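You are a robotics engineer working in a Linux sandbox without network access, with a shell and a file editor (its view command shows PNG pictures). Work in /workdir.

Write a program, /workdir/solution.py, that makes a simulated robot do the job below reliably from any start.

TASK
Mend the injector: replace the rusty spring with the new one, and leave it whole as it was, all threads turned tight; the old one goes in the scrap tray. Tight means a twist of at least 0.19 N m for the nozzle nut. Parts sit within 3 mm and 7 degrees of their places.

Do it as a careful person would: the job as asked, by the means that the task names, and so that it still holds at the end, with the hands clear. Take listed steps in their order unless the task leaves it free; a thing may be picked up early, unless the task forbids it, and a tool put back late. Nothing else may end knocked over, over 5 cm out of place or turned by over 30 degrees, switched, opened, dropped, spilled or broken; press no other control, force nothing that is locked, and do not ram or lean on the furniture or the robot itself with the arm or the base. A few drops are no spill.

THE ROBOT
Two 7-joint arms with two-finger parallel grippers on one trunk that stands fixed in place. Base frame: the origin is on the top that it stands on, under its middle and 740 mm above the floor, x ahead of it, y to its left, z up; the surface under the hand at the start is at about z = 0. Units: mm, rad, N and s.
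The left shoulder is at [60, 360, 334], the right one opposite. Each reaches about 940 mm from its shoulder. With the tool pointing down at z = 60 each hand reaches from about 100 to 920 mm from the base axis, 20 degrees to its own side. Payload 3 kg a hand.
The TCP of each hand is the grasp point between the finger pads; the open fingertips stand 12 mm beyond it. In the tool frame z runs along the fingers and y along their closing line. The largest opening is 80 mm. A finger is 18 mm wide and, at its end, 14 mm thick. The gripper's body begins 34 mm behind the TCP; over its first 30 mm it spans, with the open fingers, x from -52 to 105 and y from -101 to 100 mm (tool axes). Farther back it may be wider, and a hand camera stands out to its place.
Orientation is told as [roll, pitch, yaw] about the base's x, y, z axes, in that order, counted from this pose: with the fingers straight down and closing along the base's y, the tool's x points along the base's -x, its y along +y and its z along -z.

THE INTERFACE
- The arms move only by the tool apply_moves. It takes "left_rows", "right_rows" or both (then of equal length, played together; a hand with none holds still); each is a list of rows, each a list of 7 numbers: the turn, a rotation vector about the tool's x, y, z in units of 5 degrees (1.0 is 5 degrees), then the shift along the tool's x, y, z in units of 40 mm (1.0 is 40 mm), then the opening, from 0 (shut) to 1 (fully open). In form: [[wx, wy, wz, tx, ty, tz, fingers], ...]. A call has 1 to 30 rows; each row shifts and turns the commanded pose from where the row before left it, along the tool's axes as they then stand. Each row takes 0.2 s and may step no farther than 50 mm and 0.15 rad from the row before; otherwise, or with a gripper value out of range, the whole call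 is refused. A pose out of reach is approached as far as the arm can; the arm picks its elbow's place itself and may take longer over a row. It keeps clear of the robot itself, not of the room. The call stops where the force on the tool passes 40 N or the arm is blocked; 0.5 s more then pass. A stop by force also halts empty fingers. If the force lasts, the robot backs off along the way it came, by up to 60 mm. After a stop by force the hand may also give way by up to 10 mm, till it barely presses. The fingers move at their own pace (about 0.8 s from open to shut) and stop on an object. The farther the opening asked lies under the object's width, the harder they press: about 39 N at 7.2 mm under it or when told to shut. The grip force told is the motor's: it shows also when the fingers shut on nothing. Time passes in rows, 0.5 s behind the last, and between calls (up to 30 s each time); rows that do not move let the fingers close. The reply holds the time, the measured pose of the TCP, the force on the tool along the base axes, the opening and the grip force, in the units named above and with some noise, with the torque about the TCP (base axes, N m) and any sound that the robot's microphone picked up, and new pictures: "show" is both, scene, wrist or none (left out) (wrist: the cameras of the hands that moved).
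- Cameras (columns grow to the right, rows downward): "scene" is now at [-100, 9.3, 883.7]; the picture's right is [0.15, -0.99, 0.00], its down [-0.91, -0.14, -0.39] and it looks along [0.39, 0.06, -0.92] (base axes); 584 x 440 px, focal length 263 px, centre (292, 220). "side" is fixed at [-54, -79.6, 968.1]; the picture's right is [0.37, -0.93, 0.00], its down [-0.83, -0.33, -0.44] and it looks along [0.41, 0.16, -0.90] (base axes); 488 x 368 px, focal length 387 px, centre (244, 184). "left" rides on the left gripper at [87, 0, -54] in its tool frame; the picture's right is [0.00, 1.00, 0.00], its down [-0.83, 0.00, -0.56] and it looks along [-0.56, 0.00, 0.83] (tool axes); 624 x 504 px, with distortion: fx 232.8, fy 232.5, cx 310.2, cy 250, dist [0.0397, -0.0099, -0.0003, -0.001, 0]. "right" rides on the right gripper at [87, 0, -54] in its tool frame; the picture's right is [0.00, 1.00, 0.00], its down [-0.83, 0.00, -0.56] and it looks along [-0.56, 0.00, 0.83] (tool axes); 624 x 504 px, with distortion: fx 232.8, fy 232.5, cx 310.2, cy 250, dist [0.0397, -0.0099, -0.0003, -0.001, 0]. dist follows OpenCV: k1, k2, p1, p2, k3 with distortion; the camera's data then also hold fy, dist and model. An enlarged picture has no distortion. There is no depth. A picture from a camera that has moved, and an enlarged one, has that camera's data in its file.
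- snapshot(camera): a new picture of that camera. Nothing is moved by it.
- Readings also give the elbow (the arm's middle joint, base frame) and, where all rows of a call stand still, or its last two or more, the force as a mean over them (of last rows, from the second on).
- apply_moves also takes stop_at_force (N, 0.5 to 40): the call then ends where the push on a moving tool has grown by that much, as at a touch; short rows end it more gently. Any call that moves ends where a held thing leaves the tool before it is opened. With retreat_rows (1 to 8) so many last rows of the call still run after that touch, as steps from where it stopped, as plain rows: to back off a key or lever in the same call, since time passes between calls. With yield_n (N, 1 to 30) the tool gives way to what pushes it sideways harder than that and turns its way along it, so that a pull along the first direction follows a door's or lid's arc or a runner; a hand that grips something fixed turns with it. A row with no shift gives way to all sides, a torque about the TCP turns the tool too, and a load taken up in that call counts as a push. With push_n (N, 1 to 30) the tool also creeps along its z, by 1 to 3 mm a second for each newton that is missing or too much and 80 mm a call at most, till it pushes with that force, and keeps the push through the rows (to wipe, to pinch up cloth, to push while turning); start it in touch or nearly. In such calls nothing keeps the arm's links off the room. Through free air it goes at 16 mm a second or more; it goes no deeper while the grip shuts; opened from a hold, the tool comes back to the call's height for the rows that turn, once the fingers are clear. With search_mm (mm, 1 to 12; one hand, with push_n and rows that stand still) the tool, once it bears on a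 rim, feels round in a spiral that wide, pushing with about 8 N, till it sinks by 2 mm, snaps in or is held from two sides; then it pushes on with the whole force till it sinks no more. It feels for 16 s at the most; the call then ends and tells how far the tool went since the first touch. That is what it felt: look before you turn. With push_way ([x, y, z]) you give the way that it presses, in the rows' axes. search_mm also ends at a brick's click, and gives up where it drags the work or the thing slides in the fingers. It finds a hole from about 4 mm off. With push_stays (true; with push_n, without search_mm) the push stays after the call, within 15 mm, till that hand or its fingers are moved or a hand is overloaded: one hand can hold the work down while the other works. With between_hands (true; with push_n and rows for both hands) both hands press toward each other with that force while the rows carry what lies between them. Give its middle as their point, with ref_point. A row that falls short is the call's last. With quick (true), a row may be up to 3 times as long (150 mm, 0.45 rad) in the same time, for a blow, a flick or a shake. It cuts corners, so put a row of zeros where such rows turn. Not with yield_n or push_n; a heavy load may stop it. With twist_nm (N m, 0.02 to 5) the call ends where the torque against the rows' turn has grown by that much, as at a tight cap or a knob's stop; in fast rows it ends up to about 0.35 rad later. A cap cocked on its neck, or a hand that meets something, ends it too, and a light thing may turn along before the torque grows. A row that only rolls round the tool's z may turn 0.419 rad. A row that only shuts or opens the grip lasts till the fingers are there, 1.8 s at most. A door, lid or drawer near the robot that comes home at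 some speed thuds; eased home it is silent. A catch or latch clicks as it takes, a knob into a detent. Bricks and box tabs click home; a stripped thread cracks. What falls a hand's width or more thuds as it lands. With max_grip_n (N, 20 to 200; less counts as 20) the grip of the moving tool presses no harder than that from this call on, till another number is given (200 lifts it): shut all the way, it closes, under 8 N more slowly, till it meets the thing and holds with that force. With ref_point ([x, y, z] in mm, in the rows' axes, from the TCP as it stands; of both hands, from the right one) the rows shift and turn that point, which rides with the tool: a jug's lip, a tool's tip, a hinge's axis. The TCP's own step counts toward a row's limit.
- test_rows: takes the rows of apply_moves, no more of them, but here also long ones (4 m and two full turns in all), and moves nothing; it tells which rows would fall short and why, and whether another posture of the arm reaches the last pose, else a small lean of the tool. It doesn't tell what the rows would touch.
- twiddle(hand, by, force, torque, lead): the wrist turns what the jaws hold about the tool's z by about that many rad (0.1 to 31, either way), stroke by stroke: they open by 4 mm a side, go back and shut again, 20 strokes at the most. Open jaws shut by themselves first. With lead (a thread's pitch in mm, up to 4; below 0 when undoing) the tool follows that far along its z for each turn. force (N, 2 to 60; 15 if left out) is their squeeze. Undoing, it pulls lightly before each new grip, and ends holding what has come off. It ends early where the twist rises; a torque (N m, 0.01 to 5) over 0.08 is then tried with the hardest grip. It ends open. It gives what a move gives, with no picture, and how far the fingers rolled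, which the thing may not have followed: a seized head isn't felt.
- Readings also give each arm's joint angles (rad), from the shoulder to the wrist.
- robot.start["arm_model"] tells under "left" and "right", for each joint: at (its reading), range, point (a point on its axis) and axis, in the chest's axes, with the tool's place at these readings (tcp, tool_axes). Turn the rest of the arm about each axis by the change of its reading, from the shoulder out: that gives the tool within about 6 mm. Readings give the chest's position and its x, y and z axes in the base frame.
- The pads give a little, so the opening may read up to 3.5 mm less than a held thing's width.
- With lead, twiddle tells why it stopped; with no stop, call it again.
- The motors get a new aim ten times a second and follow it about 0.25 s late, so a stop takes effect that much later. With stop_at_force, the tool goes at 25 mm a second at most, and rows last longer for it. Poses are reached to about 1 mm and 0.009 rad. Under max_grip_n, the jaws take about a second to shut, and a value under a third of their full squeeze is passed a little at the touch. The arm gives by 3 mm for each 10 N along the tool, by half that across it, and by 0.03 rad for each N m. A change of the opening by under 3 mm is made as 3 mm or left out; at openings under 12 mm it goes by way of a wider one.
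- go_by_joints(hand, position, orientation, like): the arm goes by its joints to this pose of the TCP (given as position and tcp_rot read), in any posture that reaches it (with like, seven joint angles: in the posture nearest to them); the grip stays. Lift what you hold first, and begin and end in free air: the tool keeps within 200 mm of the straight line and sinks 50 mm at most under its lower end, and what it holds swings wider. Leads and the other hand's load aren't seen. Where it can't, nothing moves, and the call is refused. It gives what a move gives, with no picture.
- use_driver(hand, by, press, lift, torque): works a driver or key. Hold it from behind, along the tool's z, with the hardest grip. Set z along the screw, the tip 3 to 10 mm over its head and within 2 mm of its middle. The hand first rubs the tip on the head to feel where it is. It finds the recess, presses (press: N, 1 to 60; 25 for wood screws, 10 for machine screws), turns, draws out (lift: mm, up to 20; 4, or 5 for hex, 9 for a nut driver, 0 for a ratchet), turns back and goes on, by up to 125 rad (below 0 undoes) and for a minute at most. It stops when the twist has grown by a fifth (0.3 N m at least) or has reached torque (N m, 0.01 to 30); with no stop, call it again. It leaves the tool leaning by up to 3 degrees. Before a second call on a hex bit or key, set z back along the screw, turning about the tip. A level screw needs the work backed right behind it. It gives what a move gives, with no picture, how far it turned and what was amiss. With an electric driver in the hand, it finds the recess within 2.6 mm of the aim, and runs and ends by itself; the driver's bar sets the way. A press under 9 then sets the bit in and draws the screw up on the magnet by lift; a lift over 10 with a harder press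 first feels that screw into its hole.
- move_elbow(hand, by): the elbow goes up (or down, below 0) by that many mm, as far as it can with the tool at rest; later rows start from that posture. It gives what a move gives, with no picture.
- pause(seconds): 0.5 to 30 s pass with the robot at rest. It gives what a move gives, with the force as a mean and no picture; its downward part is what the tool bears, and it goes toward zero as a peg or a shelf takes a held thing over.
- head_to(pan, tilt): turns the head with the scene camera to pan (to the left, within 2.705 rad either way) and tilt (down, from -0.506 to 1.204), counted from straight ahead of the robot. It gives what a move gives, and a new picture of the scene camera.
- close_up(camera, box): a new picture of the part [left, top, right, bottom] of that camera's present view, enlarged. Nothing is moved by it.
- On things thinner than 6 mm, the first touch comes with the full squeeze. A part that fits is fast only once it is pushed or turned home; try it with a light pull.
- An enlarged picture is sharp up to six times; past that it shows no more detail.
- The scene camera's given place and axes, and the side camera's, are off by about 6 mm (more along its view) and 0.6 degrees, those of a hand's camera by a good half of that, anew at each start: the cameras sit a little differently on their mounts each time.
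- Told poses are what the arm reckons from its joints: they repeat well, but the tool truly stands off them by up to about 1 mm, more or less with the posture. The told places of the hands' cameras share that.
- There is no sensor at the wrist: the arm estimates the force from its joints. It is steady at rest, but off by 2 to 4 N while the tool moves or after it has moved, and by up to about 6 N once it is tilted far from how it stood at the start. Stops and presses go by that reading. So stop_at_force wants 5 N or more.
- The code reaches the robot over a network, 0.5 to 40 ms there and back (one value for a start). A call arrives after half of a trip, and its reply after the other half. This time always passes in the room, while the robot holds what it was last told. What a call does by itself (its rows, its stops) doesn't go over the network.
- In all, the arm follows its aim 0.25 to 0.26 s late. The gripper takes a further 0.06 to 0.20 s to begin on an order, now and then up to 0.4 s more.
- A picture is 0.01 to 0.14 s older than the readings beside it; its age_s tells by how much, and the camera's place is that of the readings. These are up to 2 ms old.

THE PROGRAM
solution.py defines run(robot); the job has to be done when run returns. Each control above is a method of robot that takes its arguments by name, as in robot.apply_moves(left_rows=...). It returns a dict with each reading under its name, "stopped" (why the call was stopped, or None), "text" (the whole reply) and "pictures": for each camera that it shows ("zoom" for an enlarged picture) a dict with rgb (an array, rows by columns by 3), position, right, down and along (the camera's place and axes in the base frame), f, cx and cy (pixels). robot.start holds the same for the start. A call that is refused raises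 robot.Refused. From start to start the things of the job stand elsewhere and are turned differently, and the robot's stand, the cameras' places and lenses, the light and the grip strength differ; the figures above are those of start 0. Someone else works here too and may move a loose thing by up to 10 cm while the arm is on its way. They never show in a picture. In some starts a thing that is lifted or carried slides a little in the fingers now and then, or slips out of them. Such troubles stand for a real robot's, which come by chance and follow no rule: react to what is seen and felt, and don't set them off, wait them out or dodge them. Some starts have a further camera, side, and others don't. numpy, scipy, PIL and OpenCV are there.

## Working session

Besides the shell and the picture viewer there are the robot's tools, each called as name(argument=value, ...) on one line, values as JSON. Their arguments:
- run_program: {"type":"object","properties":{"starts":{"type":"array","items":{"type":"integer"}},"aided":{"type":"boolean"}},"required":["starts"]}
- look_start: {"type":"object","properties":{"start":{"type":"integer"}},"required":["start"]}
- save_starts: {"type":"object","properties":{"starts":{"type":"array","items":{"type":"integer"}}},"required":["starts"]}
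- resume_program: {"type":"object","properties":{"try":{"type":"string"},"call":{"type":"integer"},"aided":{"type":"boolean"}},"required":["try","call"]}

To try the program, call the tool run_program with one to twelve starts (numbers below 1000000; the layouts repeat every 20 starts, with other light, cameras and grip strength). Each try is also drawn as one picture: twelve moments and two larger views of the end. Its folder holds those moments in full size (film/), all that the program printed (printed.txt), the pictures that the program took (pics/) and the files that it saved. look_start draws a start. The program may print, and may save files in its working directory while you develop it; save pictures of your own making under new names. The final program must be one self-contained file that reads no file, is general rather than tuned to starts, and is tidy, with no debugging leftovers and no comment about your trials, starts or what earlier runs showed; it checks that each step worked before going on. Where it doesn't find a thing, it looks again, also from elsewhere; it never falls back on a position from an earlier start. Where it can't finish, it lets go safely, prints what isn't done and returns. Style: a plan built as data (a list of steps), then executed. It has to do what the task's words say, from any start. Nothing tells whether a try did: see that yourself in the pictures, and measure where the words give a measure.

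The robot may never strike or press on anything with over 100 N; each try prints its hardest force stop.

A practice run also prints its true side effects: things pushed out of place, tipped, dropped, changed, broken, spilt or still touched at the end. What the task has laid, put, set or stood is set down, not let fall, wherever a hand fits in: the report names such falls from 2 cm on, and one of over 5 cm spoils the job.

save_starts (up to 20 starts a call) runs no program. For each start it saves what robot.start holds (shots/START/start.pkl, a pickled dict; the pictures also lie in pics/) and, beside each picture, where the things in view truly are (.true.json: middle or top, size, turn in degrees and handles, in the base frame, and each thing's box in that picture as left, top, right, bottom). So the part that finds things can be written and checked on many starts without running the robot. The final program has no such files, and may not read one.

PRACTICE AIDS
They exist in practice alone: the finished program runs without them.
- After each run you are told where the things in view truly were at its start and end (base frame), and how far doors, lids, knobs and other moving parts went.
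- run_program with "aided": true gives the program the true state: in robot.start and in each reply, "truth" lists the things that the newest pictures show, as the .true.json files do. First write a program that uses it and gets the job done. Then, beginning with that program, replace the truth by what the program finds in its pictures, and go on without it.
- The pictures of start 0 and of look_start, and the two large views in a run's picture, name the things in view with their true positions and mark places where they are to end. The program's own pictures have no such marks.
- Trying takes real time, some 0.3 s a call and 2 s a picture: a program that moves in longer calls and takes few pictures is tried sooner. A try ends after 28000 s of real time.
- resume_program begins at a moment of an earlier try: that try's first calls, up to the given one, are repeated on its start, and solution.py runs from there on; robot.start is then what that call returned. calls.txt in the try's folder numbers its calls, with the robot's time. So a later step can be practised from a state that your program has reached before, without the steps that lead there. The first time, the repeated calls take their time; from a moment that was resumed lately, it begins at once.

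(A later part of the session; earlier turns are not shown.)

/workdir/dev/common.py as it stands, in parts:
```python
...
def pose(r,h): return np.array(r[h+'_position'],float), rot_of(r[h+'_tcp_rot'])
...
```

```bash
cd /workdir; grep -n "" runs/020_start4/log.txt | sed -n '20,200p' | cut -c1-260
```

```text
20:[20 34s]   search blue [643.6 -16.2   0. ] 0.88
21:[20 34s] >> Done: find the injector, the new spring and the tray.
22:[21 37s]   apply_moves {'max_grip_n': 40} [595.2, -130.7, 205.6] F [-0.8, 1.2, 0.1] M [-0.19, -0.07, -0.01] gap 58.0 []
23:[21 37s]   rate [ 595.3 -130.5  155.    -6.8    0. ] z [205. 205.] room [144, 30, 106] slack 0.94 cost 5 q [ 20.  20.   3. 120.  -2.  40.  31.]
24:[23 43s]   apply_moves {'stop_at_force': 9} [595.2, -130.3, 155.2] F [0.0, -0.4, 1.3] M [0.24, 0.01, 0.1] gap 58.0 []
25:[25 118s]   twiddle {'hand': 'right', 'by': -31, 'force': 30, 'lead': np.float64(-1.25)} [595.2, -130.1, 158.2] F [-0.2, 0.6, 0.3] M [-0.09, -0.05, 0.03] gap 56.0 ['fingers rolled: -16.947', 'strokes: 7'] [ -21.   28.   46.  119.  -29.   45. -201.]
26:[26 118s]    fit#6 nut_height nozzle nut 0.76 [ 595.3 -130.7   89. ] moved [-0.  -0.2  0.8] lean 0.2 ERR [ 0.3 -0.6 -0.5] 0
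27:[27 119s]   apply_moves {'max_grip_n': 40} [595.2, -130.1, 158.2] F [-0.2, 0.7, 0.3] M [-0.1, -0.05, 0.03] gap 58.9 []
28:[30 165s]   twiddle {'hand': 'right', 'by': -31, 'force': 30, 'lead': np.float64(-1.25)} [595.0, -129.6, 164.7] F [0.9, 0.7, -2.2] M [-0.01, 0.22, -0.08] gap 36.8 ['fingers rolled: -10.647', 'strokes: 4', 'stopped: it has come off its thread and is still he
29:[31 165s]    fit#7 nut_height nozzle nut 0.74 [ 594.7 -130.9   95.4] moved [-0.6 -0.2  0.7] lean 0.4 ERR [-0.2 -0.7 -0.1] 0
30:[32 166s]   apply_moves {'max_grip_n': 40} [595.0, -129.6, 164.7] F [1.0, 0.7, -2.1] M [-0.01, 0.22, -0.08] gap 36.8 []
31:[33 171s]   apply_moves {'stop_at_force': 20} [594.9, -129.4, 271.0] F [0.4, -0.9, -1.9] M [0.19, 0.05, 0.02] gap 36.8 []
32:[34 171s]    fit#8 sight_held nozzle nut 0.81 [ 595.  -130.6  201.8] moved [-0.6  0.1  0. ] lean 0.0 ERR [ 0.1 -0.4  0.3] 0
33:[34 171s]    fit#9 sight_held nozzle nut 0.81 [ 595.  -130.6  201.8] moved [-0.6  0.1  0. ] lean 0.0 ERR [ 0.1 -0.4  0.3] 0
34:[34 171s]   sight_held (array([-1.4, -0.4, 69.3]), array([0.4, 0. ]), True)
35:[35 174s]   apply_moves {} [594.6, -129.6, 271.7] F [0.1, 0.4, 1.8] M [0.14, -0.02, -0.01] gap 0.0 ['stopped in row 10 (right hand): the held thing left the tool; the commanded pose is now the measured one']
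36:[35 174s] let_go
37:[36 175s]   apply_moves {'max_grip_n': 40} [594.7, -129.2, 271.5] F [-0.2, 0.3, 1.0] M [0.12, -0.08, 0.0] gap 49.0 []
38:[37 177s] seek nozzle nut
39:[37 177s]   rate [ 594.7 -130.9  233.    68.2    0. ] z [317. 233.] room [302, 136, 136] slack 0.98 cost 5 q [-10.  15.  34. 118. -11.  50. -38.]
40:[39 182s]    fit#10 sight nozzle nut 0.84 [ 595.5 -130.6   91.3] moved [ 0.8  0.3 -0. ] lean 0.2 ERR [ 0.4 -0.7 -0.2] 0
41:[39 182s] >> Done: unscrew the nozzle nut.
42:[39 182s] take nozzle nut
43:[39 182s]   rate [ 595.4 -130.8  161.3   75.7    0. ] z [233. 233.] room [136, 136, 97] slack 0.95 cost 2 q [ -7.  22.  31. 120. -17.  42. -41.]
44:[41 184s]    fit#11 sight nozzle nut 0.85 [ 595.3 -130.3   91.3] moved [-0.2  0.3 -0. ] lean 0.2 ERR [ 0.2 -0.5 -0.2] 0
45:[43 188s]   apply_moves {'stop_at_force': 9} [595.6, -130.7, 161.1] F [0.4, 0.1, 0.5] M [0.06, 0.23, 0.05] gap 56.0 []
46:[44 190s]   apply_moves {'max_grip_n': 40} [595.1, -130.5, 160.9] F [-2.6, 0.3, 0.7] M [0.06, 0.21, 0.05] gap 37.1 []
47:[45 191s]   apply_moves {'stop_at_force': 20} [595.0, -130.7, 160.2] F [1.5, 1.0, 1.3] M [0.1, 0.19, 0.16] gap 36.8 ["stopped in row 3 (right hand): the force on the tool changed by as much as was asked; the commanded pose now lies on the row's line, as far
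48:[45 191s] let_go
49:[46 192s]   apply_moves {'max_grip_n': 40} [595.0, -130.7, 161.2] F [1.2, 0.5, 1.1] M [0.14, 0.2, 0.15] gap 49.0 []
50:[47 194s]   rate [ 595.2 -130.6  161.3   90.7    0. ] z [206. 206.] room [122, 29, 95] slack 0.95 cost 3 q [ -8.  22.  32. 120. -18.  42. -56.]
51:[49 196s]    fit#12 sight nozzle nut 0.81 [ 595.4 -130.6   91.2] moved [ 0.1 -0.2 -0. ] lean 0.3 ERR [ 0.4 -0.8 -0.3] 0
52:[51 200s]   apply_moves {'stop_at_force': 9} [595.1, -130.9, 161.6] F [-0.2, 1.0, 0.3] M [0.04, 0.01, 0.15] gap 56.0 []
53:[52 202s]   apply_moves {'max_grip_n': 40} [595.3, -130.8, 161.7] F [-0.4, 0.5, -0.4] M [0.12, -0.02, 0.1] gap 36.5 []
54:[53 203s]   apply_moves {'stop_at_force': 20} [595.1, -131.4, 160.6] F [-0.3, 1.1, -1.4] M [0.09, -0.04, 0.21] gap 36.0 ["stopped in row 3 (right hand): the force on the tool changed by as much as was asked; the commanded pose now lies on the row's line, as
55:[53 203s] let_go
56:[54 204s]   apply_moves {'max_grip_n': 40} [595.1, -131.4, 161.7] F [-0.4, 0.1, 1.5] M [0.19, 0.03, 0.18] gap 49.0 []
57:[55 206s]   rate [ 595.3 -130.9  161.2   60.7    0. ] z [236. 236.] room [124, 224, 95] slack 0.95 cost 3 q [ -5.  22.  28. 120. -15.  42. -27.]
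58:[57 208s]    fit#13 sight nozzle nut 0.80 [ 595.6 -130.8   91.2] moved [ 0.1 -0.2 -0. ] lean 0.2 ERR [ 0.4 -0.9 -0.3] 0
59:[59 212s]   apply_moves {'stop_at_force': 9} [595.4, -131.3, 160.7] F [0.5, 0.6, 0.0] M [0.03, 0.18, 0.09] gap 49.0 []
60:[60 214s]   apply_moves {'max_grip_n': 40} [594.9, -130.8, 160.7] F [-1.3, 1.1, 0.4] M [0.11, 0.11, 0.13] gap 36.0 []
61:[61 215s]   apply_moves {'stop_at_force': 20} [594.7, -130.8, 161.0] F [0.1, 0.9, -0.4] M [0.12, 0.15, 0.11] gap 36.0 ["stopped in row 3 (right hand): the force on the tool changed by as much as was asked; the commanded pose now lies on the row's line, as f
62:[61 215s] let_go
63:[62 216s]   apply_moves {'max_grip_n': 40} [594.7, -130.8, 160.9] F [-0.1, -0.1, -0.2] M [0.15, 0.08, 0.1] gap 49.0 []
64:[63 218s]   rate [ 595.3 -131.   161.2   45.7    0. ] z [236. 236.] room [123, 224, 100] slack 0.94 cost 4 q [ -2.  21.  26. 120. -14.  42. -13.]
65:[65 221s]    fit#14 sight nozzle nut 0.80 [ 595.4 -130.6   91.2] moved [-0.1  0.2 -0. ] lean 0.2 ERR [ 0.3 -0.6 -0.3] 0
66:[67 225s]   apply_moves {'stop_at_force': 9} [595.0, -130.7, 161.4] F [0.0, 0.4, -0.2] M [0.11, 0.07, -0.04] gap 49.0 []
67:[68 226s]   apply_moves {'max_grip_n': 40} [594.8, -130.5, 161.5] F [-0.2, 0.1, 0.0] M [0.14, 0.03, -0.03] gap 37.1 []
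68:[69 227s]   apply_moves {'stop_at_force': 20} [594.4, -130.7, 162.4] F [-1.8, -0.5, 2.1] M [0.12, 0.14, -0.05] gap 37.1 ["stopped in row 3 (right hand): the force on the tool changed by as much as was asked; the commanded pose now lies on the row's line, as
69:[69 227s] let_go
70:[70 229s]   apply_moves {'max_grip_n': 40} [595.2, -130.6, 161.6] F [-1.3, 0.3, -0.6] M [0.1, -0.04, -0.1] gap 49.0 []
71:[71 230s]   rate [ 595.2 -130.6  161.2  105.7    0. ] z [237. 237.] room [129, 225, 100] slack 0.95 cost 4 q [ -8.  22.  31. 120. -17.  42. -71.]
72:[73 234s]    fit#15 sight nozzle nut 0.85 [ 595.5 -130.7   91.2] moved [ 0.1 -0.2 -0. ] lean 0.2 ERR [ 0.5 -0.8 -0.3] 0
73:[75 238s]   apply_moves {'stop_at_force': 9} [595.6, -130.8, 161.4] F [-1.2, -0.1, 0.1] M [0.07, -0.05, 0.03] gap 49.0 []
74:[76 240s]   apply_moves {'max_grip_n': 40} [595.4, -130.9, 161.4] F [-1.5, -0.4, 0.8] M [0.06, -0.01, 0.02] gap 37.1 []
75:[77 241s]   apply_moves {'stop_at_force': 20} [595.4, -131.1, 162.2] F [-0.8, 0.4, 3.2] M [-0.01, 0.14, 0.0] gap 37.1 ["stopped in row 3 (right hand): the force on the tool changed by as much as was asked; the commanded pose now lies on the row's line, as f
76:[77 241s] let_go
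77:[78 242s]   apply_moves {'max_grip_n': 40} [595.3, -130.9, 161.2] F [-0.7, 0.5, 1.2] M [0.03, 0.05, 0.01] gap 49.0 []
78:[79 244s] >> Stopped: the nozzle nut could not be taken. Not done: stand the nozzle nut on the bench; put the nozzle on the bench; put the spring cage on the bench; rest the spring seat on the nut; put the rusty spring in the scrap tray; fit the new spring;
79:[79 244s] let_go
```

```bash
cd /workdir; for n in 0 1 5 9 12 13 18; do echo "== $n"; grep -E ">>|seek|lay_down|left the tool|stopped in row|NO WAY|settled False|inspect|elbow" runs/020_start$n/log.txt | grep -v "Done" | sed -E 's/F \[.*M \[[^]]*\]//' | cut -c1-190; done
```

```text
== 0
[36 210s]   move_elbow {'hand': 'right', 'by': 200} [255.6, 79.0, 271.2]  gap 37.0 ['right hand out of reach, approached as far as the arm can: row 1'] [ -58.   12.  125.  136.  -13.   52. -
[44 228s]   move_elbow {'hand': 'right', 'by': 200} [379.4, 133.7, 115.0]  gap 49.0 ['right hand out of reach, approached as far as the arm can: row 1'] [-105.  -26.  162.  119.   13.   37. 
[60 262s]   move_elbow {'hand': 'right', 'by': 200} [389.7, 24.7, 59.7]  gap 37.0 ['right hand out of reach, approached as far as the arm can: row 1'] [ 27.  25.  20. 135. -21.  23. -90.]
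[139 426s]   move_elbow {'hand': 'right', 'by': 200} [259.8, 245.0, 56.3]  gap 26.9 ['right hand out of reach, approached as far as the arm can: row 1'] [ 56.  40.  17. 106. -18.  37. -56.]
[143 436s]   apply_moves {'stop_at_force': 9} [255.9, 80.9, 162.0]  gap 26.9 ["stopped in row 15 (right hand): the force on the tool changed by as much as was asked; the commanded pose now l
[147 443s]   apply_moves {'stop_at_force': 9} [255.7, 81.2, 162.4]  gap 26.9 ["stopped in row 15 (right hand): the force on the tool changed by as much as was asked; the commanded pose now l
[151 450s]   apply_moves {'stop_at_force': 9} [255.6, 81.0, 161.1]  gap 26.9 ["stopped in row 15 (right hand): the force on the tool changed by as much as was asked; the commanded pose now l
[184 520s]   apply_moves {'stop_at_force': 9} [254.8, 80.4, 161.0]  gap 36.9 ["stopped in row 11 (right hand): the force on the tool changed by as much as was asked; the commanded pose now l
== 1
[43 211s]   move_elbow {'hand': 'right', 'by': 200} [348.8, 222.2, 113.3]  gap 49.0 ['right hand out of reach, approached as far as the arm can: row 1'] [ 46.  36.  19. 104. -16.  43. -65.]
[101 316s] seek rusty spring
[104 321s]   move_elbow {'hand': 'right', 'by': 200} [291.2, 19.4, 349.5]  gap 31.5 ['right hand out of reach, approached as far as the arm can: row 1'] [ 34. -20.  23. 136.   8.  63.  68.]
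[108 330s] inspect
[115 361s] seek new spring
[121 376s] inspect
[125 391s] inspect
[197 568s]   apply_moves {'stop_at_force': 9} [305.4, 28.1, 161.1]  gap 37.1 ["stopped in row 11 (right hand): the force on the tool changed by as much as was asked; the commanded pose now l
== 5
[43 196s]   move_elbow {'hand': 'right', 'by': 200} [180.2, 183.2, 113.3]  gap 49.6 ['right hand out of reach, approached as far as the arm can: row 1'] [ 45.  25.  31. 125. -22.  35. -45.]
[51 216s]   apply_moves {} [310.3, 282.2, 94.7]  gap 0.0 ['heard: thud', 'stopped in row 13 (right hand): the held thing left the tool; the commanded pose is now the measured one']
[53 219s] seek nozzle
[61 240s] inspect
[144 429s]   apply_moves {} [281.3, 212.2, 205.8]  gap 0.0 ['heard: thud', 'stopped in row 13 (right hand): the held thing left the tool; the commanded pose is now the measured one']
[146 433s] seek spring cage
[154 452s] inspect
[165 483s] lay_down
[165 483s]   rate ('NO WAY', array([435.7, 123.5,  16.8,   0. ,  45. ]), 96, array([  47.2,   64.2,   24.8,   66.5,   -1.7,   66.3, -123.3]))
[171 511s]   move_elbow {'hand': 'right', 'by': 200} [413.5, 23.9, 62.5]  gap 38.8 ['right hand out of reach, approached as far as the arm can: row 1'] [ 67.  25. -22. 135. -62.  10. 109.]
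[178 526s] lay_down
[178 526s]   rate ('NO WAY', array([435.7, 123.5,  16.8,   0. ,  45. ]), 96, array([ 16.6,  32.4,  29.2, 130.1, -90.8,  30.6, -55.8]))
[179 531s]   move_elbow {'hand': 'right', 'by': 200} [413.8, 23.5, 35.1]  gap 26.9 ['right hand out of reach, approached as far as the arm can: row 1'] [ 25.  30.  21. 130. -88.  27. -56.]
[216 619s]   move_elbow {'hand': 'right', 'by': 200} [308.0, 127.1, 202.6]  gap 37.6 ['right hand out of reach, approached as far as the arm can: row 1'] [ -23.   43.   83.  138.   81.   10.
[224 632s]   move_elbow {'hand': 'right', 'by': 200} [180.9, 183.4, 88.3]  gap 36.7 ['right hand out of reach, approached as far as the arm can: row 1'] [ 57.  26.  20. 125. -17.  31. -48.]
[225 636s]   apply_moves {} [264.2, 149.6, 272.2]  gap 0.0 ['heard: thud', 'stopped in row 15 (right hand): the held thing left the tool; the commanded pose is now the measured one']
[227 639s] seek nozzle nut
[235 657s] inspect
[253 707s]   apply_moves {'stop_at_force': 9} [305.3, 128.6, 160.6]  gap 36.4 ["stopped in row 11 (right hand): the force on the tool changed by as much as was asked; the commanded pose now 
== 9
[104 345s] seek new spring
[105 347s]   move_elbow {'hand': 'right', 'by': 200} [650.9, -205.2, 125.4]  gap 37.4 ['right hand out of reach, approached as far as the arm can: row 1'] [   1.   28.   14.  114.  -10.   39
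[112 363s] inspect
[116 378s] inspect
[120 391s] inspect
[124 405s] inspect
[128 418s] inspect
[132 431s] inspect
[136 446s] inspect
[140 460s] inspect
[144 474s] >> Stopped: the new spring is not to be seen. Not done: fit the new spring; fit the spring seat; fit the spring cage; fit the nozzle; set the nozzle nut on its thread; screw the n
== 12
[36 196s]   move_elbow {'hand': 'right', 'by': 200} [205.3, 229.9, 271.8]  gap 36.7 ['right hand out of reach, approached as far as the arm can: row 1'] [  34.   19.   46.  110.  -16.   58. 
[51 233s]   apply_moves {} [369.0, 3.3, 142.0]  gap 0.0 ['heard: thud', 'stopped in row 19 (right hand): the held thing left the tool; the commanded pose is now the measured one']
[53 236s] seek nozzle
[61 258s] inspect
[108 352s]   rate ('NO WAY', array([157.7, 228. ,  27. , -24.4, -32. ]), 738, array([ 36.4,  15.3,  30. , 149.7, -25.3,  18.6, -26.5]))
[108 352s]   rate ('NO WAY', array([157.7, 228. ,  27. , -24.4, -32. ]), 738, array([ 36.4,  15.3,  30. , 149.7, -25.3,  18.6, -26.5]))
[108 352s]   rate ('NO WAY', array([157.7, 228. ,  27. , -24.4, -32. ]), 738, array([ 36.4,  15.3,  30. , 149.7, -25.3,  18.6, -26.5]))
[108 352s]   rate ('NO WAY', array([157.7, 228. ,  27. , -24.4, -32. ]), 738, array([ 36.4,  15.3,  30. , 149.7, -25.3,  18.6, -26.5]))
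[108 352s]   rate ('NO WAY', array([157.7, 228. ,  27. , -24.4, -32. ]), 738, array([ 36.4,  15.3,  30. , 149.7, -25.3,  18.6, -26.5]))
[108 352s] >> Stopped: the new spring could not be taken. Not done: fit the new spring; fit the spring seat; fit the spring cage; fit the nozzle; set the nozzle nut on its thread; screw the 
== 13
[107 337s]   move_elbow {'hand': 'right', 'by': 200} [516.5, -96.7, 52.2]  gap 19.0 ['right hand out of reach, approached as far as the arm can: row 1'] [   3.   29.   22.  133.  -45.   17. 
[168 457s]   apply_moves {'stop_at_force': 9} [595.1, -129.1, 160.8]  gap 36.4 ["stopped in row 11 (right hand): the force on the tool changed by as much as was asked; the commanded pose now
== 18
[36 194s]   apply_moves {} [681.8, -128.3, 269.6]  gap 9.9 ['heard: thud', 'stopped in row 9 (right hand): the held thing left the tool; the commanded pose is now the measured one']
[39 204s] seek nozzle nut
[47 226s] inspect
[58 262s] lay_down
[78 321s]   move_elbow {'hand': 'right', 'by': 200} [680.7, -266.0, 106.4]  gap 48.9 ['right hand out of reach, approached as far as the arm can: row 1'] [ -46.   47.   55.  118.   79.   11.
[150 479s]   move_elbow {'hand': 'right', 'by': 200} [596.1, -130.0, 168.2]  gap 31.2 ['right hand out of reach, approached as far as the arm can: row 1'] [ -1.  24.  32. 116. -45.  56. -54.
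[175 526s]   apply_moves {'stop_at_force': 9} [596.0, -128.6, 162.0]  gap 28.1 ["stopped in row 15 (right hand): the force on the tool changed by as much as was asked; the commanded pose now
[188 556s]   apply_moves {'stop_at_force': 20} [700.0, -26.2, 33.2]  gap 9.1 ['stopped in row 6 (right hand): the held thing left the tool; the commanded pose is now the measured one']
[198 581s]   apply_moves {} [700.0, -26.0, 133.6]  gap 0.0 ['stopped in row 6 (right hand): the held thing left the tool; the commanded pose is now the measured one']
[200 584s] seek nozzle
[208 601s] inspect
[212 615s]   rate ('NO WAY', array([642.2,  -2.8,  15.3, 159. , -30. ]), 34, array([ 13. ,  40.8,  21.6,  92.6, -18.4,  50. , -94.4]))
[212 615s]   rate ('NO WAY', array([642.2,  -2.8,  15.3, 159. , -30. ]), 34, array([ 13. ,  40.8,  21.6,  92.6, -18.4,  50. , -94.4]))
[212 615s]   rate ('NO WAY', array([642.2,  -2.8,  15.3, 159. , -30. ]), 34, array([ 13. ,  40.8,  21.6,  92.6, -18.4,  50. , -94.4]))
[212 615s]   rate ('NO WAY', array([642.2,  -2.8,  15.3, 159. , -30. ]), 34, array([ 13. ,  40.8,  21.6,  92.6, -18.4,  50. , -94.4]))
[212 615s]   rate ('NO WAY', array([642.2,  -2.8,  15.3, 159. , -30. ]), 34, array([ 13. ,  40.8,  21.6,  92.6, -18.4,  50. , -94.4]))
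[212 615s] >> Stopped: the nozzle could not be taken. Not done: fit the nozzle; set the nozzle nut on its thread; screw the nozzle nut tight; take the hand clear.
```

```bash
cd /workdir; cat > dev/lg.sh <<'E'
#!/bin/bash
# usage: lg.sh run_start from to
awk -v a=$2 -v b=$3 '{n=substr($1,2)+0; if(n>=a && n<=b) print}' /workdir/runs/$1/log.txt | sed -E "s/ M \[[^]]*\]//; s/apply_moves //; s/; the commanded pose[^']*'/'/; s/\(right hand\): //; s/the force on the tool changed by as much as was asked/FORCE/; s/'stop_at_force'/'sf'/; s/\{'max_grip_n': 40\}/grip/; s/array//g; s/ +/ /g; s/\['right hand out of reach, approached as far as the arm can: row 1'\]//; s/\[\]$//; s/^\[([0-9]+) [0-9]+s\]/\1/" | cut -c1-${4:-200}
E
chmod +x dev/lg.sh; dev/lg.sh 020_start18 33 80; echo ......; dev/lg.sh 020_start18 166 212
```

```text
33 {'sf': 20} [594.6, -129.5, 269.9] F [0.0, 0.9, -2.8] gap 36.7 
34 fit#8 sight_held nozzle nut 0.81 [ 595. -129.7 201.1] moved [ 0.6 -0.8 -0. ] lean 0.0 ERR [ 0.1 -0.4 -0.4] 0
34 fit#9 sight_held nozzle nut 0.81 [ 595. -129.7 201.1] moved [ 0.6 -0.8 -0. ] lean 0.0 ERR [ 0.1 -0.4 -0.4] 0
34 sight_held (([ 0.1, 0.8, 68.5]), ([-0.1, -0.1]), True)
35 >> Done: unscrew the nozzle nut.
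35 stand_at
35 rate [ 719.4 -127. 68.5 49.6 -1. ] z [270. 270.] room [269, 29, 36] slack 0.90 cost 26 q [ 4. 48. 18. 90. -19. 44. -20.]
36 {} [681.8, -128.3, 269.6] F [0.6, 0.8, 0.5] gap 9.9 ['heard: thud', 'stopped in row 9 the held thing left the tool']
36 rate [719.9 -77. 68.5 68.3 -1. ] z [270. 270.] room [90, 93, 40] slack 0.83 cost 23 q [ 7. 51. 21. 84. -21. 48. -34.]
37 let_go
38 grip [719.5, -77.0, 86.4] F [-1.5, 1.9, 0.7] gap 49.1 
39 seek nozzle nut
39 rate [ 594.7 -100.2 233. 68.3 0. ] z [132. 233.] room [85, 39, 237] slack 1.03 cost 7 q [ -1. 16. 28. 115. -10. 51. -36.]
41 fit#10 sight nozzle nut 0.25 [ 591.1 -127.9 94.7] moved [-3.6 2.3 -0. ] lean 0.3 ERR [129.4 -75.9 117.2] 90
41 fit#11 sight nozzle nut 0.40 [ 591.6 -120.9 80.4] moved [ -3.1 9.3 -14.3] lean 6.0 ERR [129. -73.1 102.7] 90
41 rate [ 588.6 -123.6 350. -50.9 0. ] z [233. 350.] room [237, 227, 272] slack 0.75 cost 10 q [ 5. 5. 19. 110. -2. 65. 76.]
43 rate [ 595.4 -125.6 350. 68.6 0. ] z [350. 350.] room [272, 272, 278] slack 1.14 cost 1 q [ 1. 6. 23. 109. -3. 66. -43.]
45 rate [ 595.4 -125.6 350. 188.6 0. ] z [350. 350.] room [277, 277, 280] slack 0.81 cost 5 q [ -3. 6. 28. 109. -3. 66. -163.]
47 search pale [ 419.8 -136. 91.5] 0.68
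47 search yellow [558. 130.3 114. ] 0.65
47 inspect
47 rate [474.1 -58.4 130. 6.1 0. ] z [350. 130.] room [280, 39, 57] slack 0.68 cost 16 q [ 18. 14. 17. 135. -8. 32. 36.]
49 rate [474.1 -58.4 130. 141.1 0. ] z [130. 130.] room [57, 35, 40] slack 0.69 cost 3 q [ -6. 18. 40. 134. -21. 33. -90.]
51 fit#12 recognise nozzle nut 0.82 [429.1 -29.1 18.4] moved [ 2.1 3. -0.8] lean 89.7 ERR [0.7 0.3 0.5] 90
51 fit#13 recognise nozzle nut 0.79 [429. -29.1 18.1] moved [-0.2 0. -0.3] lean 89.8 ERR [0.6 0.4 0.2] 90
51 fit#14 recognise nozzle nut 0.82 [429.2 -29.1 18.1] moved [0.3 0. 0. ] lean 89.7 ERR [0.8 0.3 0.3] 90
51 fit#15 recognise nozzle nut 0.79 [428.9 -29. 17.9] moved [-0.3 0. -0.2] lean 89.8 ERR [0.6 0.4 0. ] 90
51 fit#16 recognise nozzle nut 0.47 [432.3 -25.2 19.3] moved [-5.7 -5.9 0.1] lean 90.7 ERR [2.2 1.9 0.8] 90
51 fit#17 recognise nozzle nut 0.78 [429. -29.1 18.3] moved [-3.3 -4. -1.1] lean 89.9 ERR [0.6 0.3 0.3] 90
51 fit#18 recognise nozzle nut 0.82 [429.2 -29.1 18.1] moved [ 0.2 0. -0.2] lean 89.7 ERR [0.8 0.3 0.3] 90
51 fit#19 recognise nozzle nut 0.79 [428.9 -29. 17.9] moved [-0.3 0. -0.2] lean 89.8 ERR [0.6 0.4 0.1] 90
51 fit#20 recognise nozzle nut 0.38 [496.7 -73.8 18.9] moved [-0.5 -2.6 -0.3] lean 89.9 ERR [1. 0.8 1. ] 90
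51 fit#21 recognise nozzle nut 0.46 [494.8 -74.6 19.5] moved [-1.8 -0.8 0.5] lean 90.8 ERR [-0.5 0.5 0.9] 90
51 fit#22 recognise nozzle nut 0.46 [496. -73.6 20. ] moved [1.2 0.9 0.6] lean 92.4 ERR [0.6 1.2 0.3] 90
51 fit#23 recognise nozzle nut 0.47 [495. -74.2 19.4] moved [-1. -0.6 -0.6] lean 91.4 ERR [-0.6 0.4 0.4] 90
51 fit#24 recognise nozzle nut 0.26 [495.2 -74.7 18.8] moved [ 1.5 0.3 -0.4] lean 89.5 ERR [3.9 5.2 1.2] 90
51 fit#25 recognise nozzle nut 0.24 [495.5 -74.1 18.7] moved [ 0.3 0.6 -0.1] lean 89.6 ERR [1.8 3.1 1. ] 90
51 fit#26 recognise nozzle nut 0.38 [496.7 -73.7 18.7] moved [ 1.2 0.4 -0. ] lean 89.8 ERR [1.1 0.9 0.8] 90
51 fit#27 recognise nozzle nut 0.46 [494.7 -74.6 19.2] moved [-1.9 -0.9 0.5] lean 90.6 ERR [-0.5 0.5 0.7] 90
51 fit#28 recognise nozzle nut 0.27 [418.6 -47.3 19.5] moved [1.6 2.1 0.3] lean 90.4 ERR [-4.6 -6.8 1.2] 90
51 fit#29 recognise nozzle nut 0.22 [417.8 -46.6 19.5] moved [-0.7 0.7 0.1] lean 90.5 ERR [-5.5 -6.8 1.2] 90
51 fit#30 recognise nozzle nut 0.28 [419.6 -44.5 19.8] moved [1.8 2.1 0.3] lean 91.0 ERR [-4.1 -5.6 1.1] 90
51 fit#31 recognise nozzle nut 0.24 [421.6 -38.6 20. ] moved [2. 5.9 0.1] lean 91.2 ERR [-3.8 -3.8 1.1] 90
51 fit#32 recognise nozzle nut 0.15 [496.6 3.8 19. ] moved [-3.8 3.2 -0.2] lean 89.8 ERR [19. 18.4 1.2] 90
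51 fit#33 recognise nozzle nut 0.18 [499.3 0.8 18.9] moved [ 2.8 -3. -0.1] lean 89.6 ERR [17.4 17.6 1.2] 90
51 fit#34 recognise nozzle nut 0.15 [495.7 4.1 18.8] moved [-3.6 3.3 -0.1] lean 89.4 ERR [18.6 18.5 1.2] 90
51 fit#35 recognise nozzle nut 0.15 [497.3 2.4 19.2] moved [ 1.6 -1.7 0.4] lean 89.9 ERR [16.4 18.6 1.3] 90
51 take nozzle nut
51 rate [480.4 -63.6 18.1 -33.9 15. ] z [130. 63.] room [40, 22, 22] slack 0.81 cost 117 q [ 17. 32. 15. 127. 12. 28. 53.]
53 fit#36 sight nozzle nut 0.80 [429.1 -29.1 17.9] moved [ 0.1 -0. -0. ] lean 89.8 ERR [0.7 0.4 0. ] 90
55 {'sf': 9} [480.8, -63.1, 18.0] F [-2.6, 1.2, 0.1] gap 55.1 
56 grip [480.7, -63.1, 18.1] F [-2.9, 1.3, 0.0] gap 36.1 
57 {'sf': 20} [480.9, -63.0, 36.3] F [-0.9, 1.5, -3.2] gap 36.1 
58 fit#37 sight_held nozzle nut 0.78 [429.2 -28.3 35.7] moved [ 0.1 0.4 -0.2] lean 89.7 ERR [ 1. 0.4 -0.1] 90
58 fit#38 sight_held nozzle nut 0.50 [429.2 -28.6 34. ] moved [ 0. 0.1 -1.8] lean 89.9 ERR [ 0.9 -0. -1.9] 90
58 sight_held (([60. , 0.5, 16.3]), ([-55.3, 0.2]), True)
58 stand_at
58 lay_down
58 rate [713.9 -54.9 19.2 105. 45. ] z [194. 194.] room [46, 24, 13] slack 0.42 cost 59 q [ 28. 71. 13. 56. -55. 81. -48.]
58 rate [ 719.9 -244.6 19.3 -60. 15.1] z [254. 254.] room [35, 153, 45] slack 0.85 cost 80 q [ 2. 50. 6. 90. 13. 47. 57.]
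61 {'sf': 9} [720.7, -245.0, 20.2] F [-1.0, 1.3, -3.3] gap 35.9 
61 let_go
62 grip [720.9, -244.8, 19.9] F [-1.3, 0.7, -1.5] gap 48.9 
63 take nozzle nut
63 rate [ 720.2 -244.3 19.2 -60. 35. ] z [94. 94.] room [97, 79, 26] slack 0.72 cost 37 q [-5. 58. 11. 78. 24. 64. 48.]
65 fit#39 sight nozzle nut 0.80 [ 689.9 -189.2 17.1] moved [ 0.7 1.4 -2.1] lean 88.5 ERR [ 0.4 -0.1 -0.9] 90
67 {'sf': 9} [721.3, -242.9, 18.2] F [0.5, 0.2, -0.6] gap 55.9 
68 grip [721.2, -242.8, 18.1] F [0.2, -0.4, 0.9] gap 35.9 
69 {'sf': 20} [721.1, -242.3, 36.0] F [0.0, 1.1, -3.1] gap 35.9 
70 fit#40 sight_held nozzle nut 0.83 [ 690. -187.9 34.5] moved [ 0.8 0.5 -0.3] lean 88.7 ERR [ 0.4 0.1 -0.6] 90
70 fit#41 sight_held nozzle nut 0.64 [ 689.7 -188.4 31. ] moved [ 0.5 -0.1 -3.8] lean 86.0 ERR [ 0.3 -0.2 -2.2] 90
70 sight_held (([50.2, 0.8, 36.7]), ([-46.3, -0. ]), True)
70 stand_at
70 rate [ 680.1 -266.2 62.2 53.7 -53.9] z [110. 110.] room [55, 45, 14] slack 0.43 cost 33 q [-60. 74. 54. 120. -52. -3. -40.]
72 fit#42 sight_held nozzle nut 0.82 [ 680.7 -266.1 17.9] moved [-0.3 -0.3 0.1] lean 0.0 ERR [1.1 1.3 0.4] 1
72 fit#43 sight_held nozzle nut 0.83 [ 680.6 -266.2 17.9] moved [-0.4 -0.5 0.1] lean 0.0 ERR [1.1 1.3 0.4] 1
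72 sight_held (([50.4, 0.8, 36.3]), ([-46.8, -0. ]), True)
74 {'sf': 9} [680.8, -266.5, 63.0] F [0.3, 0.8, 2.1] gap 35.9 
74 let_go
75 grip [680.6, -266.5, 63.1] F [-0.5, 1.3, 0.5] gap 48.9 
77 fit#44 settled nozzle nut 0.76 [ 681. -266.1 0.3] moved [ 1.5 -0.4 0.3] lean 0.2 ERR [ 0.8 0.9 -0.2] 0
77 fit#45 sight nozzle nut 0.74 [ 680.9 -266.2 0.1] moved [ 1.4 -0.5 0.1] lean 0.4 ERR [ 1. 1.1 -0.4] 0
77 settled True
77 >> Done: stand the nozzle nut on the bench.
77 take nozzle
78 move_elbow {'hand': 'right', 'by': 200} [680.7, -266.0, 106.4] F [-1.1, 2.7, 0.2] gap 48.9  [ -46. 47. 55. 118. 79. 11. -140.]
78 rate [ 595.5 -129.7 159. 75.8 0. ] z [234. 234.] room [80, 146, 162] slack 0.95 cost 11 q [ -6. 22. 30. 120. -17. 42. -41.]
80 fit#46 sight nozzle 0.75 [ 595.1 -129.8 144. ] moved [-0.4 -0.1 -0. ] lean 0.2 ERR [ 0.1 0.3 -0.5] 0
......
166 fit#90 sight spring cage 0.86 [ 720.3 -146.4 -0. ] moved [ 0.1 0.4 -0. ] lean 0.3 ERR [ 0.4 0.7 -0. ] 0
168 {'sf': 9} [720.3, -145.7, 38.2] F [-1.1, 0.0, 0.8] gap 45.2 
169 grip [720.3, -145.8, 38.2] F [-1.1, -0.1, 0.9] gap 28.1 
170 {'sf': 20} [720.9, -145.7, 56.3] F [-1.0, 0.8, -1.0] gap 28.1 
171 fit#91 sight_held spring cage 0.78 [ 720.8 -146. 17.8] moved [-0.4 0.2 -0.1] lean 0.0 ERR [ 0.8 0.2 -0.2] 1
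171 fit#92 sight_held spring cage 0.78 [ 720.9 -146. 17.8] moved [-0.3 0.2 -0.1] lean 0.0 ERR [ 0.8 0.2 -0.2] 1
171 sight_held (([ 0.5, 0.3, 38.3]), ([-0.1, 0.6]), True)
171 stand_at spring seat
171 rate [ 596.5 -129.1 134.3 83.3 0. ] z [206. 206.] room [79, 29, 19] slack 0.95 cost 23 q [ -9. 27. 33. 119. -22. 40. -45.]
173 fit#93 sight_held spring cage 0.73 [ 597. -129.5 167.8] moved [ 0. -0.1 0. ] lean 0.0 ERR [-0.3 0.5 -0.2] 1
173 fit#94 sight_held spring cage 0.73 [ 597.1 -129.6 167.8] moved [ 0.1 -0.1 0.1] lean 0.0 ERR [-0.3 0.5 -0.2] 1
173 sight_held (([ 0.6, 0.3, 38.3]), ([-0.1, 0.6]), True)
173 fit#95 sight spring seat 0.77 [ 596.2 -129. 120. ] moved [-0. 0.3 0. ] lean 1.0 ERR [ 0.2 0.8 -0. ] 0
175 {'sf': 9} [596.0, -128.6, 162.0] F [-1.0, 1.4, -1.7] gap 28.1 ["stopped in row 15 FORCE's line, as far along as the tool got"]
177 fit#96 sight_held spring cage 0.73 [ 596.7 -129.3 167.8] moved [-0.1 -0.1 0. ] lean 0.0 ERR [ 0.6 0.8 -0.2] 0
177 fit#97 sight_held spring cage 0.73 [ 596.7 -129.3 167.8] moved [-0.1 -0.1 0. ] lean 0.0 ERR [ 0.6 0.8 -0.2] 0
177 sight_held (([ 0.6, 0.3, 38.3]), ([-0.2, 0.6]), True)
177 fit#98 sight spring seat 0.76 [ 596.5 -128.4 120. ] moved [0.3 0.5 0. ] lean 1.3 ERR [ 0.4 1.2 -0. ] 0
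179 {'sf': 9} [596.3, -128.5, 134.3] F [-5.4, 1.2, 1.4] gap 28.1 
179 let_go
180 grip [596.2, -128.5, 134.2] F [-2.0, 2.3, -0.2] gap 39.0 
182 fit#99 settled spring cage 0.87 [ 596.6 -129. 95.7] moved [ 0.3 0.2 -0.3] lean 0.2 ERR [ 0.6 0.1 -0.3] 0
182 fit#100 sight spring cage 0.86 [ 596.6 -129.1 96. ] moved [ 0.3 0. -0. ] lean 0.2 ERR [ 0.6 -0.1 -0. ] 0
182 settled True
182 >> Done: fit the spring cage.
182 take nozzle
182 rate [700.4 -26. 15. 87.5 0. ] z [209. 209.] room [164, 179, 34] slack 0.68 cost 12 q [ 8. 60. 26. 79. -30. 48. -45.]
184 fit#101 sight nozzle 0.76 [700.2 -25.7 -0. ] moved [-0.2 0.3 -0. ] lean 0.2 ERR [ 0.1 0.2 -0.5] 0
186 {'sf': 9} [700.4, -26.3, 15.1] F [-0.6, 0.5, 0.2] gap 42.9 
187 grip [700.5, -26.3, 15.1] F [-0.4, 0.4, 0.2] gap 24.4 
188 {'sf': 20} [700.0, -26.2, 33.2] F [-0.5, 1.5, 0.4] gap 9.1 ['stopped in row 6 the held thing left the tool']
188 let_go
189 grip [700.0, -26.2, 33.1] F [-0.7, 1.7, 0.0] gap 37.2 
190 rate [700.2 -25.8 15. 72.6 0. ] z [78. 78.] room [69, 45, 34] slack 0.70 cost 2 q [ 11. 59. 22. 79. -26. 47. -32.]
192 fit#102 sight nozzle 0.73 [700.2 -25.6 -0. ] moved [ 0. 0.1 -0. ] lean 0.3 ERR [ 0.2 0.4 -0.5] 0
194 {'sf': 9} [699.7, -25.6, 14.5] F [-0.8, 1.0, -1.1] gap 43.2 
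195 grip [699.5, -25.9, 14.8] F [-1.1, 1.0, -0.8] gap 25.0 
196 {'sf': 20} [699.6, -25.5, 33.2] F [-1.8, 1.2, -1.5] gap 25.0 
197 fit#103 sight_held nozzle 0.63 [700.1 -24.8 18.5] moved [-0.6 0.7 -0. ] lean 0.0 ERR [ 0.1 1.1 -0. ] 0
197 fit#104 sight_held nozzle 0.40 [701. -22.4 16.9] moved [ 0.3 3.1 -1.6] lean 1.0 ERR [ 1. 3.1 -1.6] 0
197 sight_held (([-0.7, 0.8, 14.6]), ([0.3, 0. ]), True)
197 stand_at spring cage
197 rate [ 597.2 -129.8 158.5 83.3 0. ] z [183. 183.] room [61, 29, 163] slack 0.96 cost 14 q [ -8. 23. 31. 119. -18. 42. -48.]
198 {} [700.0, -26.0, 133.6] F [-1.2, 1.6, 0.3] gap 0.0 ['stopped in row 6 the held thing left the tool']
198 let_go
199 grip [700.1, -25.9, 133.8] F [-1.2, 1.9, 0.4] gap 36.9 
200 seek nozzle
200 rate [700.2 -25.6 89. 72.6 0. ] z [179. 89.] room [146, 76, 76] slack 0.84 cost 4 q [ 9. 51. 24. 82. -23. 52. -33.]
202 fit#105 sight nozzle 0.05 [700.3 -19.6 -0. ] moved [0. 5.9 0. ] lean 0.3 ERR [ 60.2 -17.7 9.5] 111
202 rate [ 588.6 -123.6 350. -50.9 0. ] z [ 89. 350.] room [76, 50, 269] slack 0.76 cost 16 q [ 13. 5. 12. 110. -1. 65. 76.]
204 rate [ 595.4 -125.6 350. 68.6 0. ] z [350. 350.] room [269, 269, 274] slack 1.14 cost 1 q [ 9. 6. 15. 109. -2. 66. -44.]
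206 rate [ 595.4 -125.6 350. 188.6 0. ] z [350. 350.] room [274, 274, 276] slack 0.80 cost 5 q [ 4. 6. 20. 109. -2. 66. -163.]
208 search pale [ 419.6 -137.5 90.9] 0.71
208 search yellow [558. 129.8 113.4] 0.63
208 inspect
208 rate [651.9 -4.1 130. 16. 0. ] z [350. 130.] room [276, 92, 92] slack 1.06 cost 13 q [32. 38. -1. 93. 1. 48. 14.]
210 rate [651.9 -4.1 130. 136. 0. ] z [130. 130.] room [92, 50, 50] slack 1.02 cost 3 q [ 13. 41. 21. 93. -18. 50. -95.]
212 fit#106 recognise nozzle 0.67 [657.8 -8.8 16.7] moved [ 0.3 -0. -0.1] lean 111.3 ERR [ 0.8 -0.3 -0.3] 111
212 fit#107 recognise nozzle 0.73 [657.4 -8.8 15.9] moved [-0.4 0.1 -0.9] lean 110.8 ERR [ 0.4 -0.2 -1.1] 111
212 fit#108 recognise nozzle 0.68 [658.1 -8.7 15.9] moved [0.7 0.1 0. ] lean 110.8 ERR [ 1.1 -0.2 -1.1] 111
212 fit#109 recognise nozzle 0.75 [657.1 -8.5 15. ] moved [-1. 0.2 -0.8] lean 109.6 ERR [-0.1 0. -1.5] 111
212 fit#110 recognise nozzle 0.67 [657.8 -8.8 16.7] moved [ 0.7 1.4 -0.2] lean 111.2 ERR [ 0.9 -0.3 -0.4] 111
212 fit#111 recognise nozzle 0.77 [657.1 -8.7 15.9] moved [-0.7 0.1 -0.8] lean 111.9 ERR [ 0.3 -0.1 -1.3] 111
212 fit#112 recognise nozzle 0.68 [658.2 -8.7 15.7] moved [ 1.1 0. -0.2] lean 110.9 ERR [ 1.2 -0.2 -1.2] 111
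212 fit#113 recognise nozzle 0.75 [657. -8.5 15. ] moved [-1.2 0.2 -0.7] lean 110.2 ERR [-0. 0.1 -1.7] 111
212 fit#114 recognise nozzle 0.30 [658.7 -8.1 12.9] moved [-0. -0.4 -0.1] lean 89.9 ERR [-0.1 -1. 2.9] 111
212 fit#115 recognise nozzle 0.36 [658.4 -8.5 12.9] moved [-0.3 -0.4 0. ] lean 90.4 ERR [-0.2 -0.8 2.8] 111
212 fit#116 recognise nozzle 0.29 [658.6 -8.1 13.1] moved [0.2 0.4 0.2] lean 91.5 ERR [-0.2 -0.9 2.6] 111
212 fit#117 recognise nozzle 0.37 [658.9 -8.7 13.1] moved [ 0.2 -0.5 -0. ] lean 92.0 ERR [ 0.3 -0.8 2.4] 111
212 fit#118 recognise nozzle 0.08 [653.1 -10.7 17.1] moved [-0.5 2. 0.2] lean 111.8 ERR [ 7.4 8.5 -0.2] 111
212 fit#119 recognise nozzle 0.31 [655.3 -11.5 16.7] moved [ 2.2 -0.9 -0.4] lean 111.3 ERR [ 7.3 6.8 -0.4] 111
212 fit#120 recognise nozzle 0.09 [655.9 -14.1 16.5] moved [ 0.6 -2.5 -0.2] lean 110.5 ERR [ 9.3 5. -0.3] 111
212 fit#121 recognise nozzle 0.32 [655.2 -11.3 16.2] moved [-0.7 2.8 -0.3] lean 110.0 ERR [ 7. 7.1 -0.5] 111
212 fit#122 recognise nozzle 0.16 [658.8 -8.5 12.7] moved [ 2. 0.9 -0.3] lean 89.0 ERR [0.6 0.6 3. ] 111
212 fit#123 recognise nozzle 0.35 [658.2 -8.4 12.7] moved [-0.6 0. 0. ] lean 89.7 ERR [-0.4 -0.7 2.8] 111
212 fit#124 recognise nozzle 0.31 [659. -8.1 12.6] moved [ 0.7 0.4 -0.1] lean 89.4 ERR [ 0.1 -1. 2.8] 111
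212 fit#125 recognise nozzle 0.36 [658.4 -8.5 12.7] moved [-0.5 -0.4 0.1] lean 90.2 ERR [-0.2 -0.7 2.6] 111
212 fit#126 recognise nozzle 0.24 [646.7 -4.5 12.6] moved [ 0.1 0.6 -0.4] lean 89.0 ERR [25.3 -8.2 2.9] 111
212 fit#127 recognise nozzle 0.33 [645.3 -4.2 11.7] moved [-1.3 0.3 -0.9] lean 86.8 ERR [23.9 -8.2 2.8] 111
212 fit#128 recognise nozzle 0.25 [647.6 -4.3 11.5] moved [ 2.3 -0.1 -0.2] lean 86.1 ERR [26.1 -8.5 2.8] 111
212 fit#129 recognise nozzle 0.34 [645.4 -4.2 11.1] moved [-2.2 0.2 -0.3] lean 85.3 ERR [23.9 -8.1 2.8] 111
212 take nozzle
212 rate ('NO WAY', ([642.2, -2.8, 15.3, 159. , -30. ]), 34, ([ 13. , 40.8, 21.6, 92.6, -18.4, 50. , -94.4]))
212 rate ('NO WAY', ([642.2, -2.8, 15.3, 159. , -30. ]), 34, ([ 13. , 40.8, 21.6, 92.6, -18.4, 50. , -94.4]))
212 rate ('NO WAY', ([642.2, -2.8, 15.3, 159. , -30. ]), 34, ([ 13. , 40.8, 21.6, 92.6, -18.4, 50. , -94.4]))
212 rate ('NO WAY', ([642.2, -2.8, 15.3, 159. , -30. ]), 34, ([ 13. , 40.8, 21.6, 92.6, -18.4, 50. , -94.4]))
212 rate ('NO WAY', ([642.2, -2.8, 15.3, 159. , -30. ]), 34, ([ 13. , 40.8, 21.6, 92.6, -18.4, 50. , -94.4]))
212 >> Stopped: the nozzle could not be taken. Not done: fit the nozzle; set the nozzle nut on its thread; screw the nozzle nut tight; take the hand clear.
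212 let_go
```

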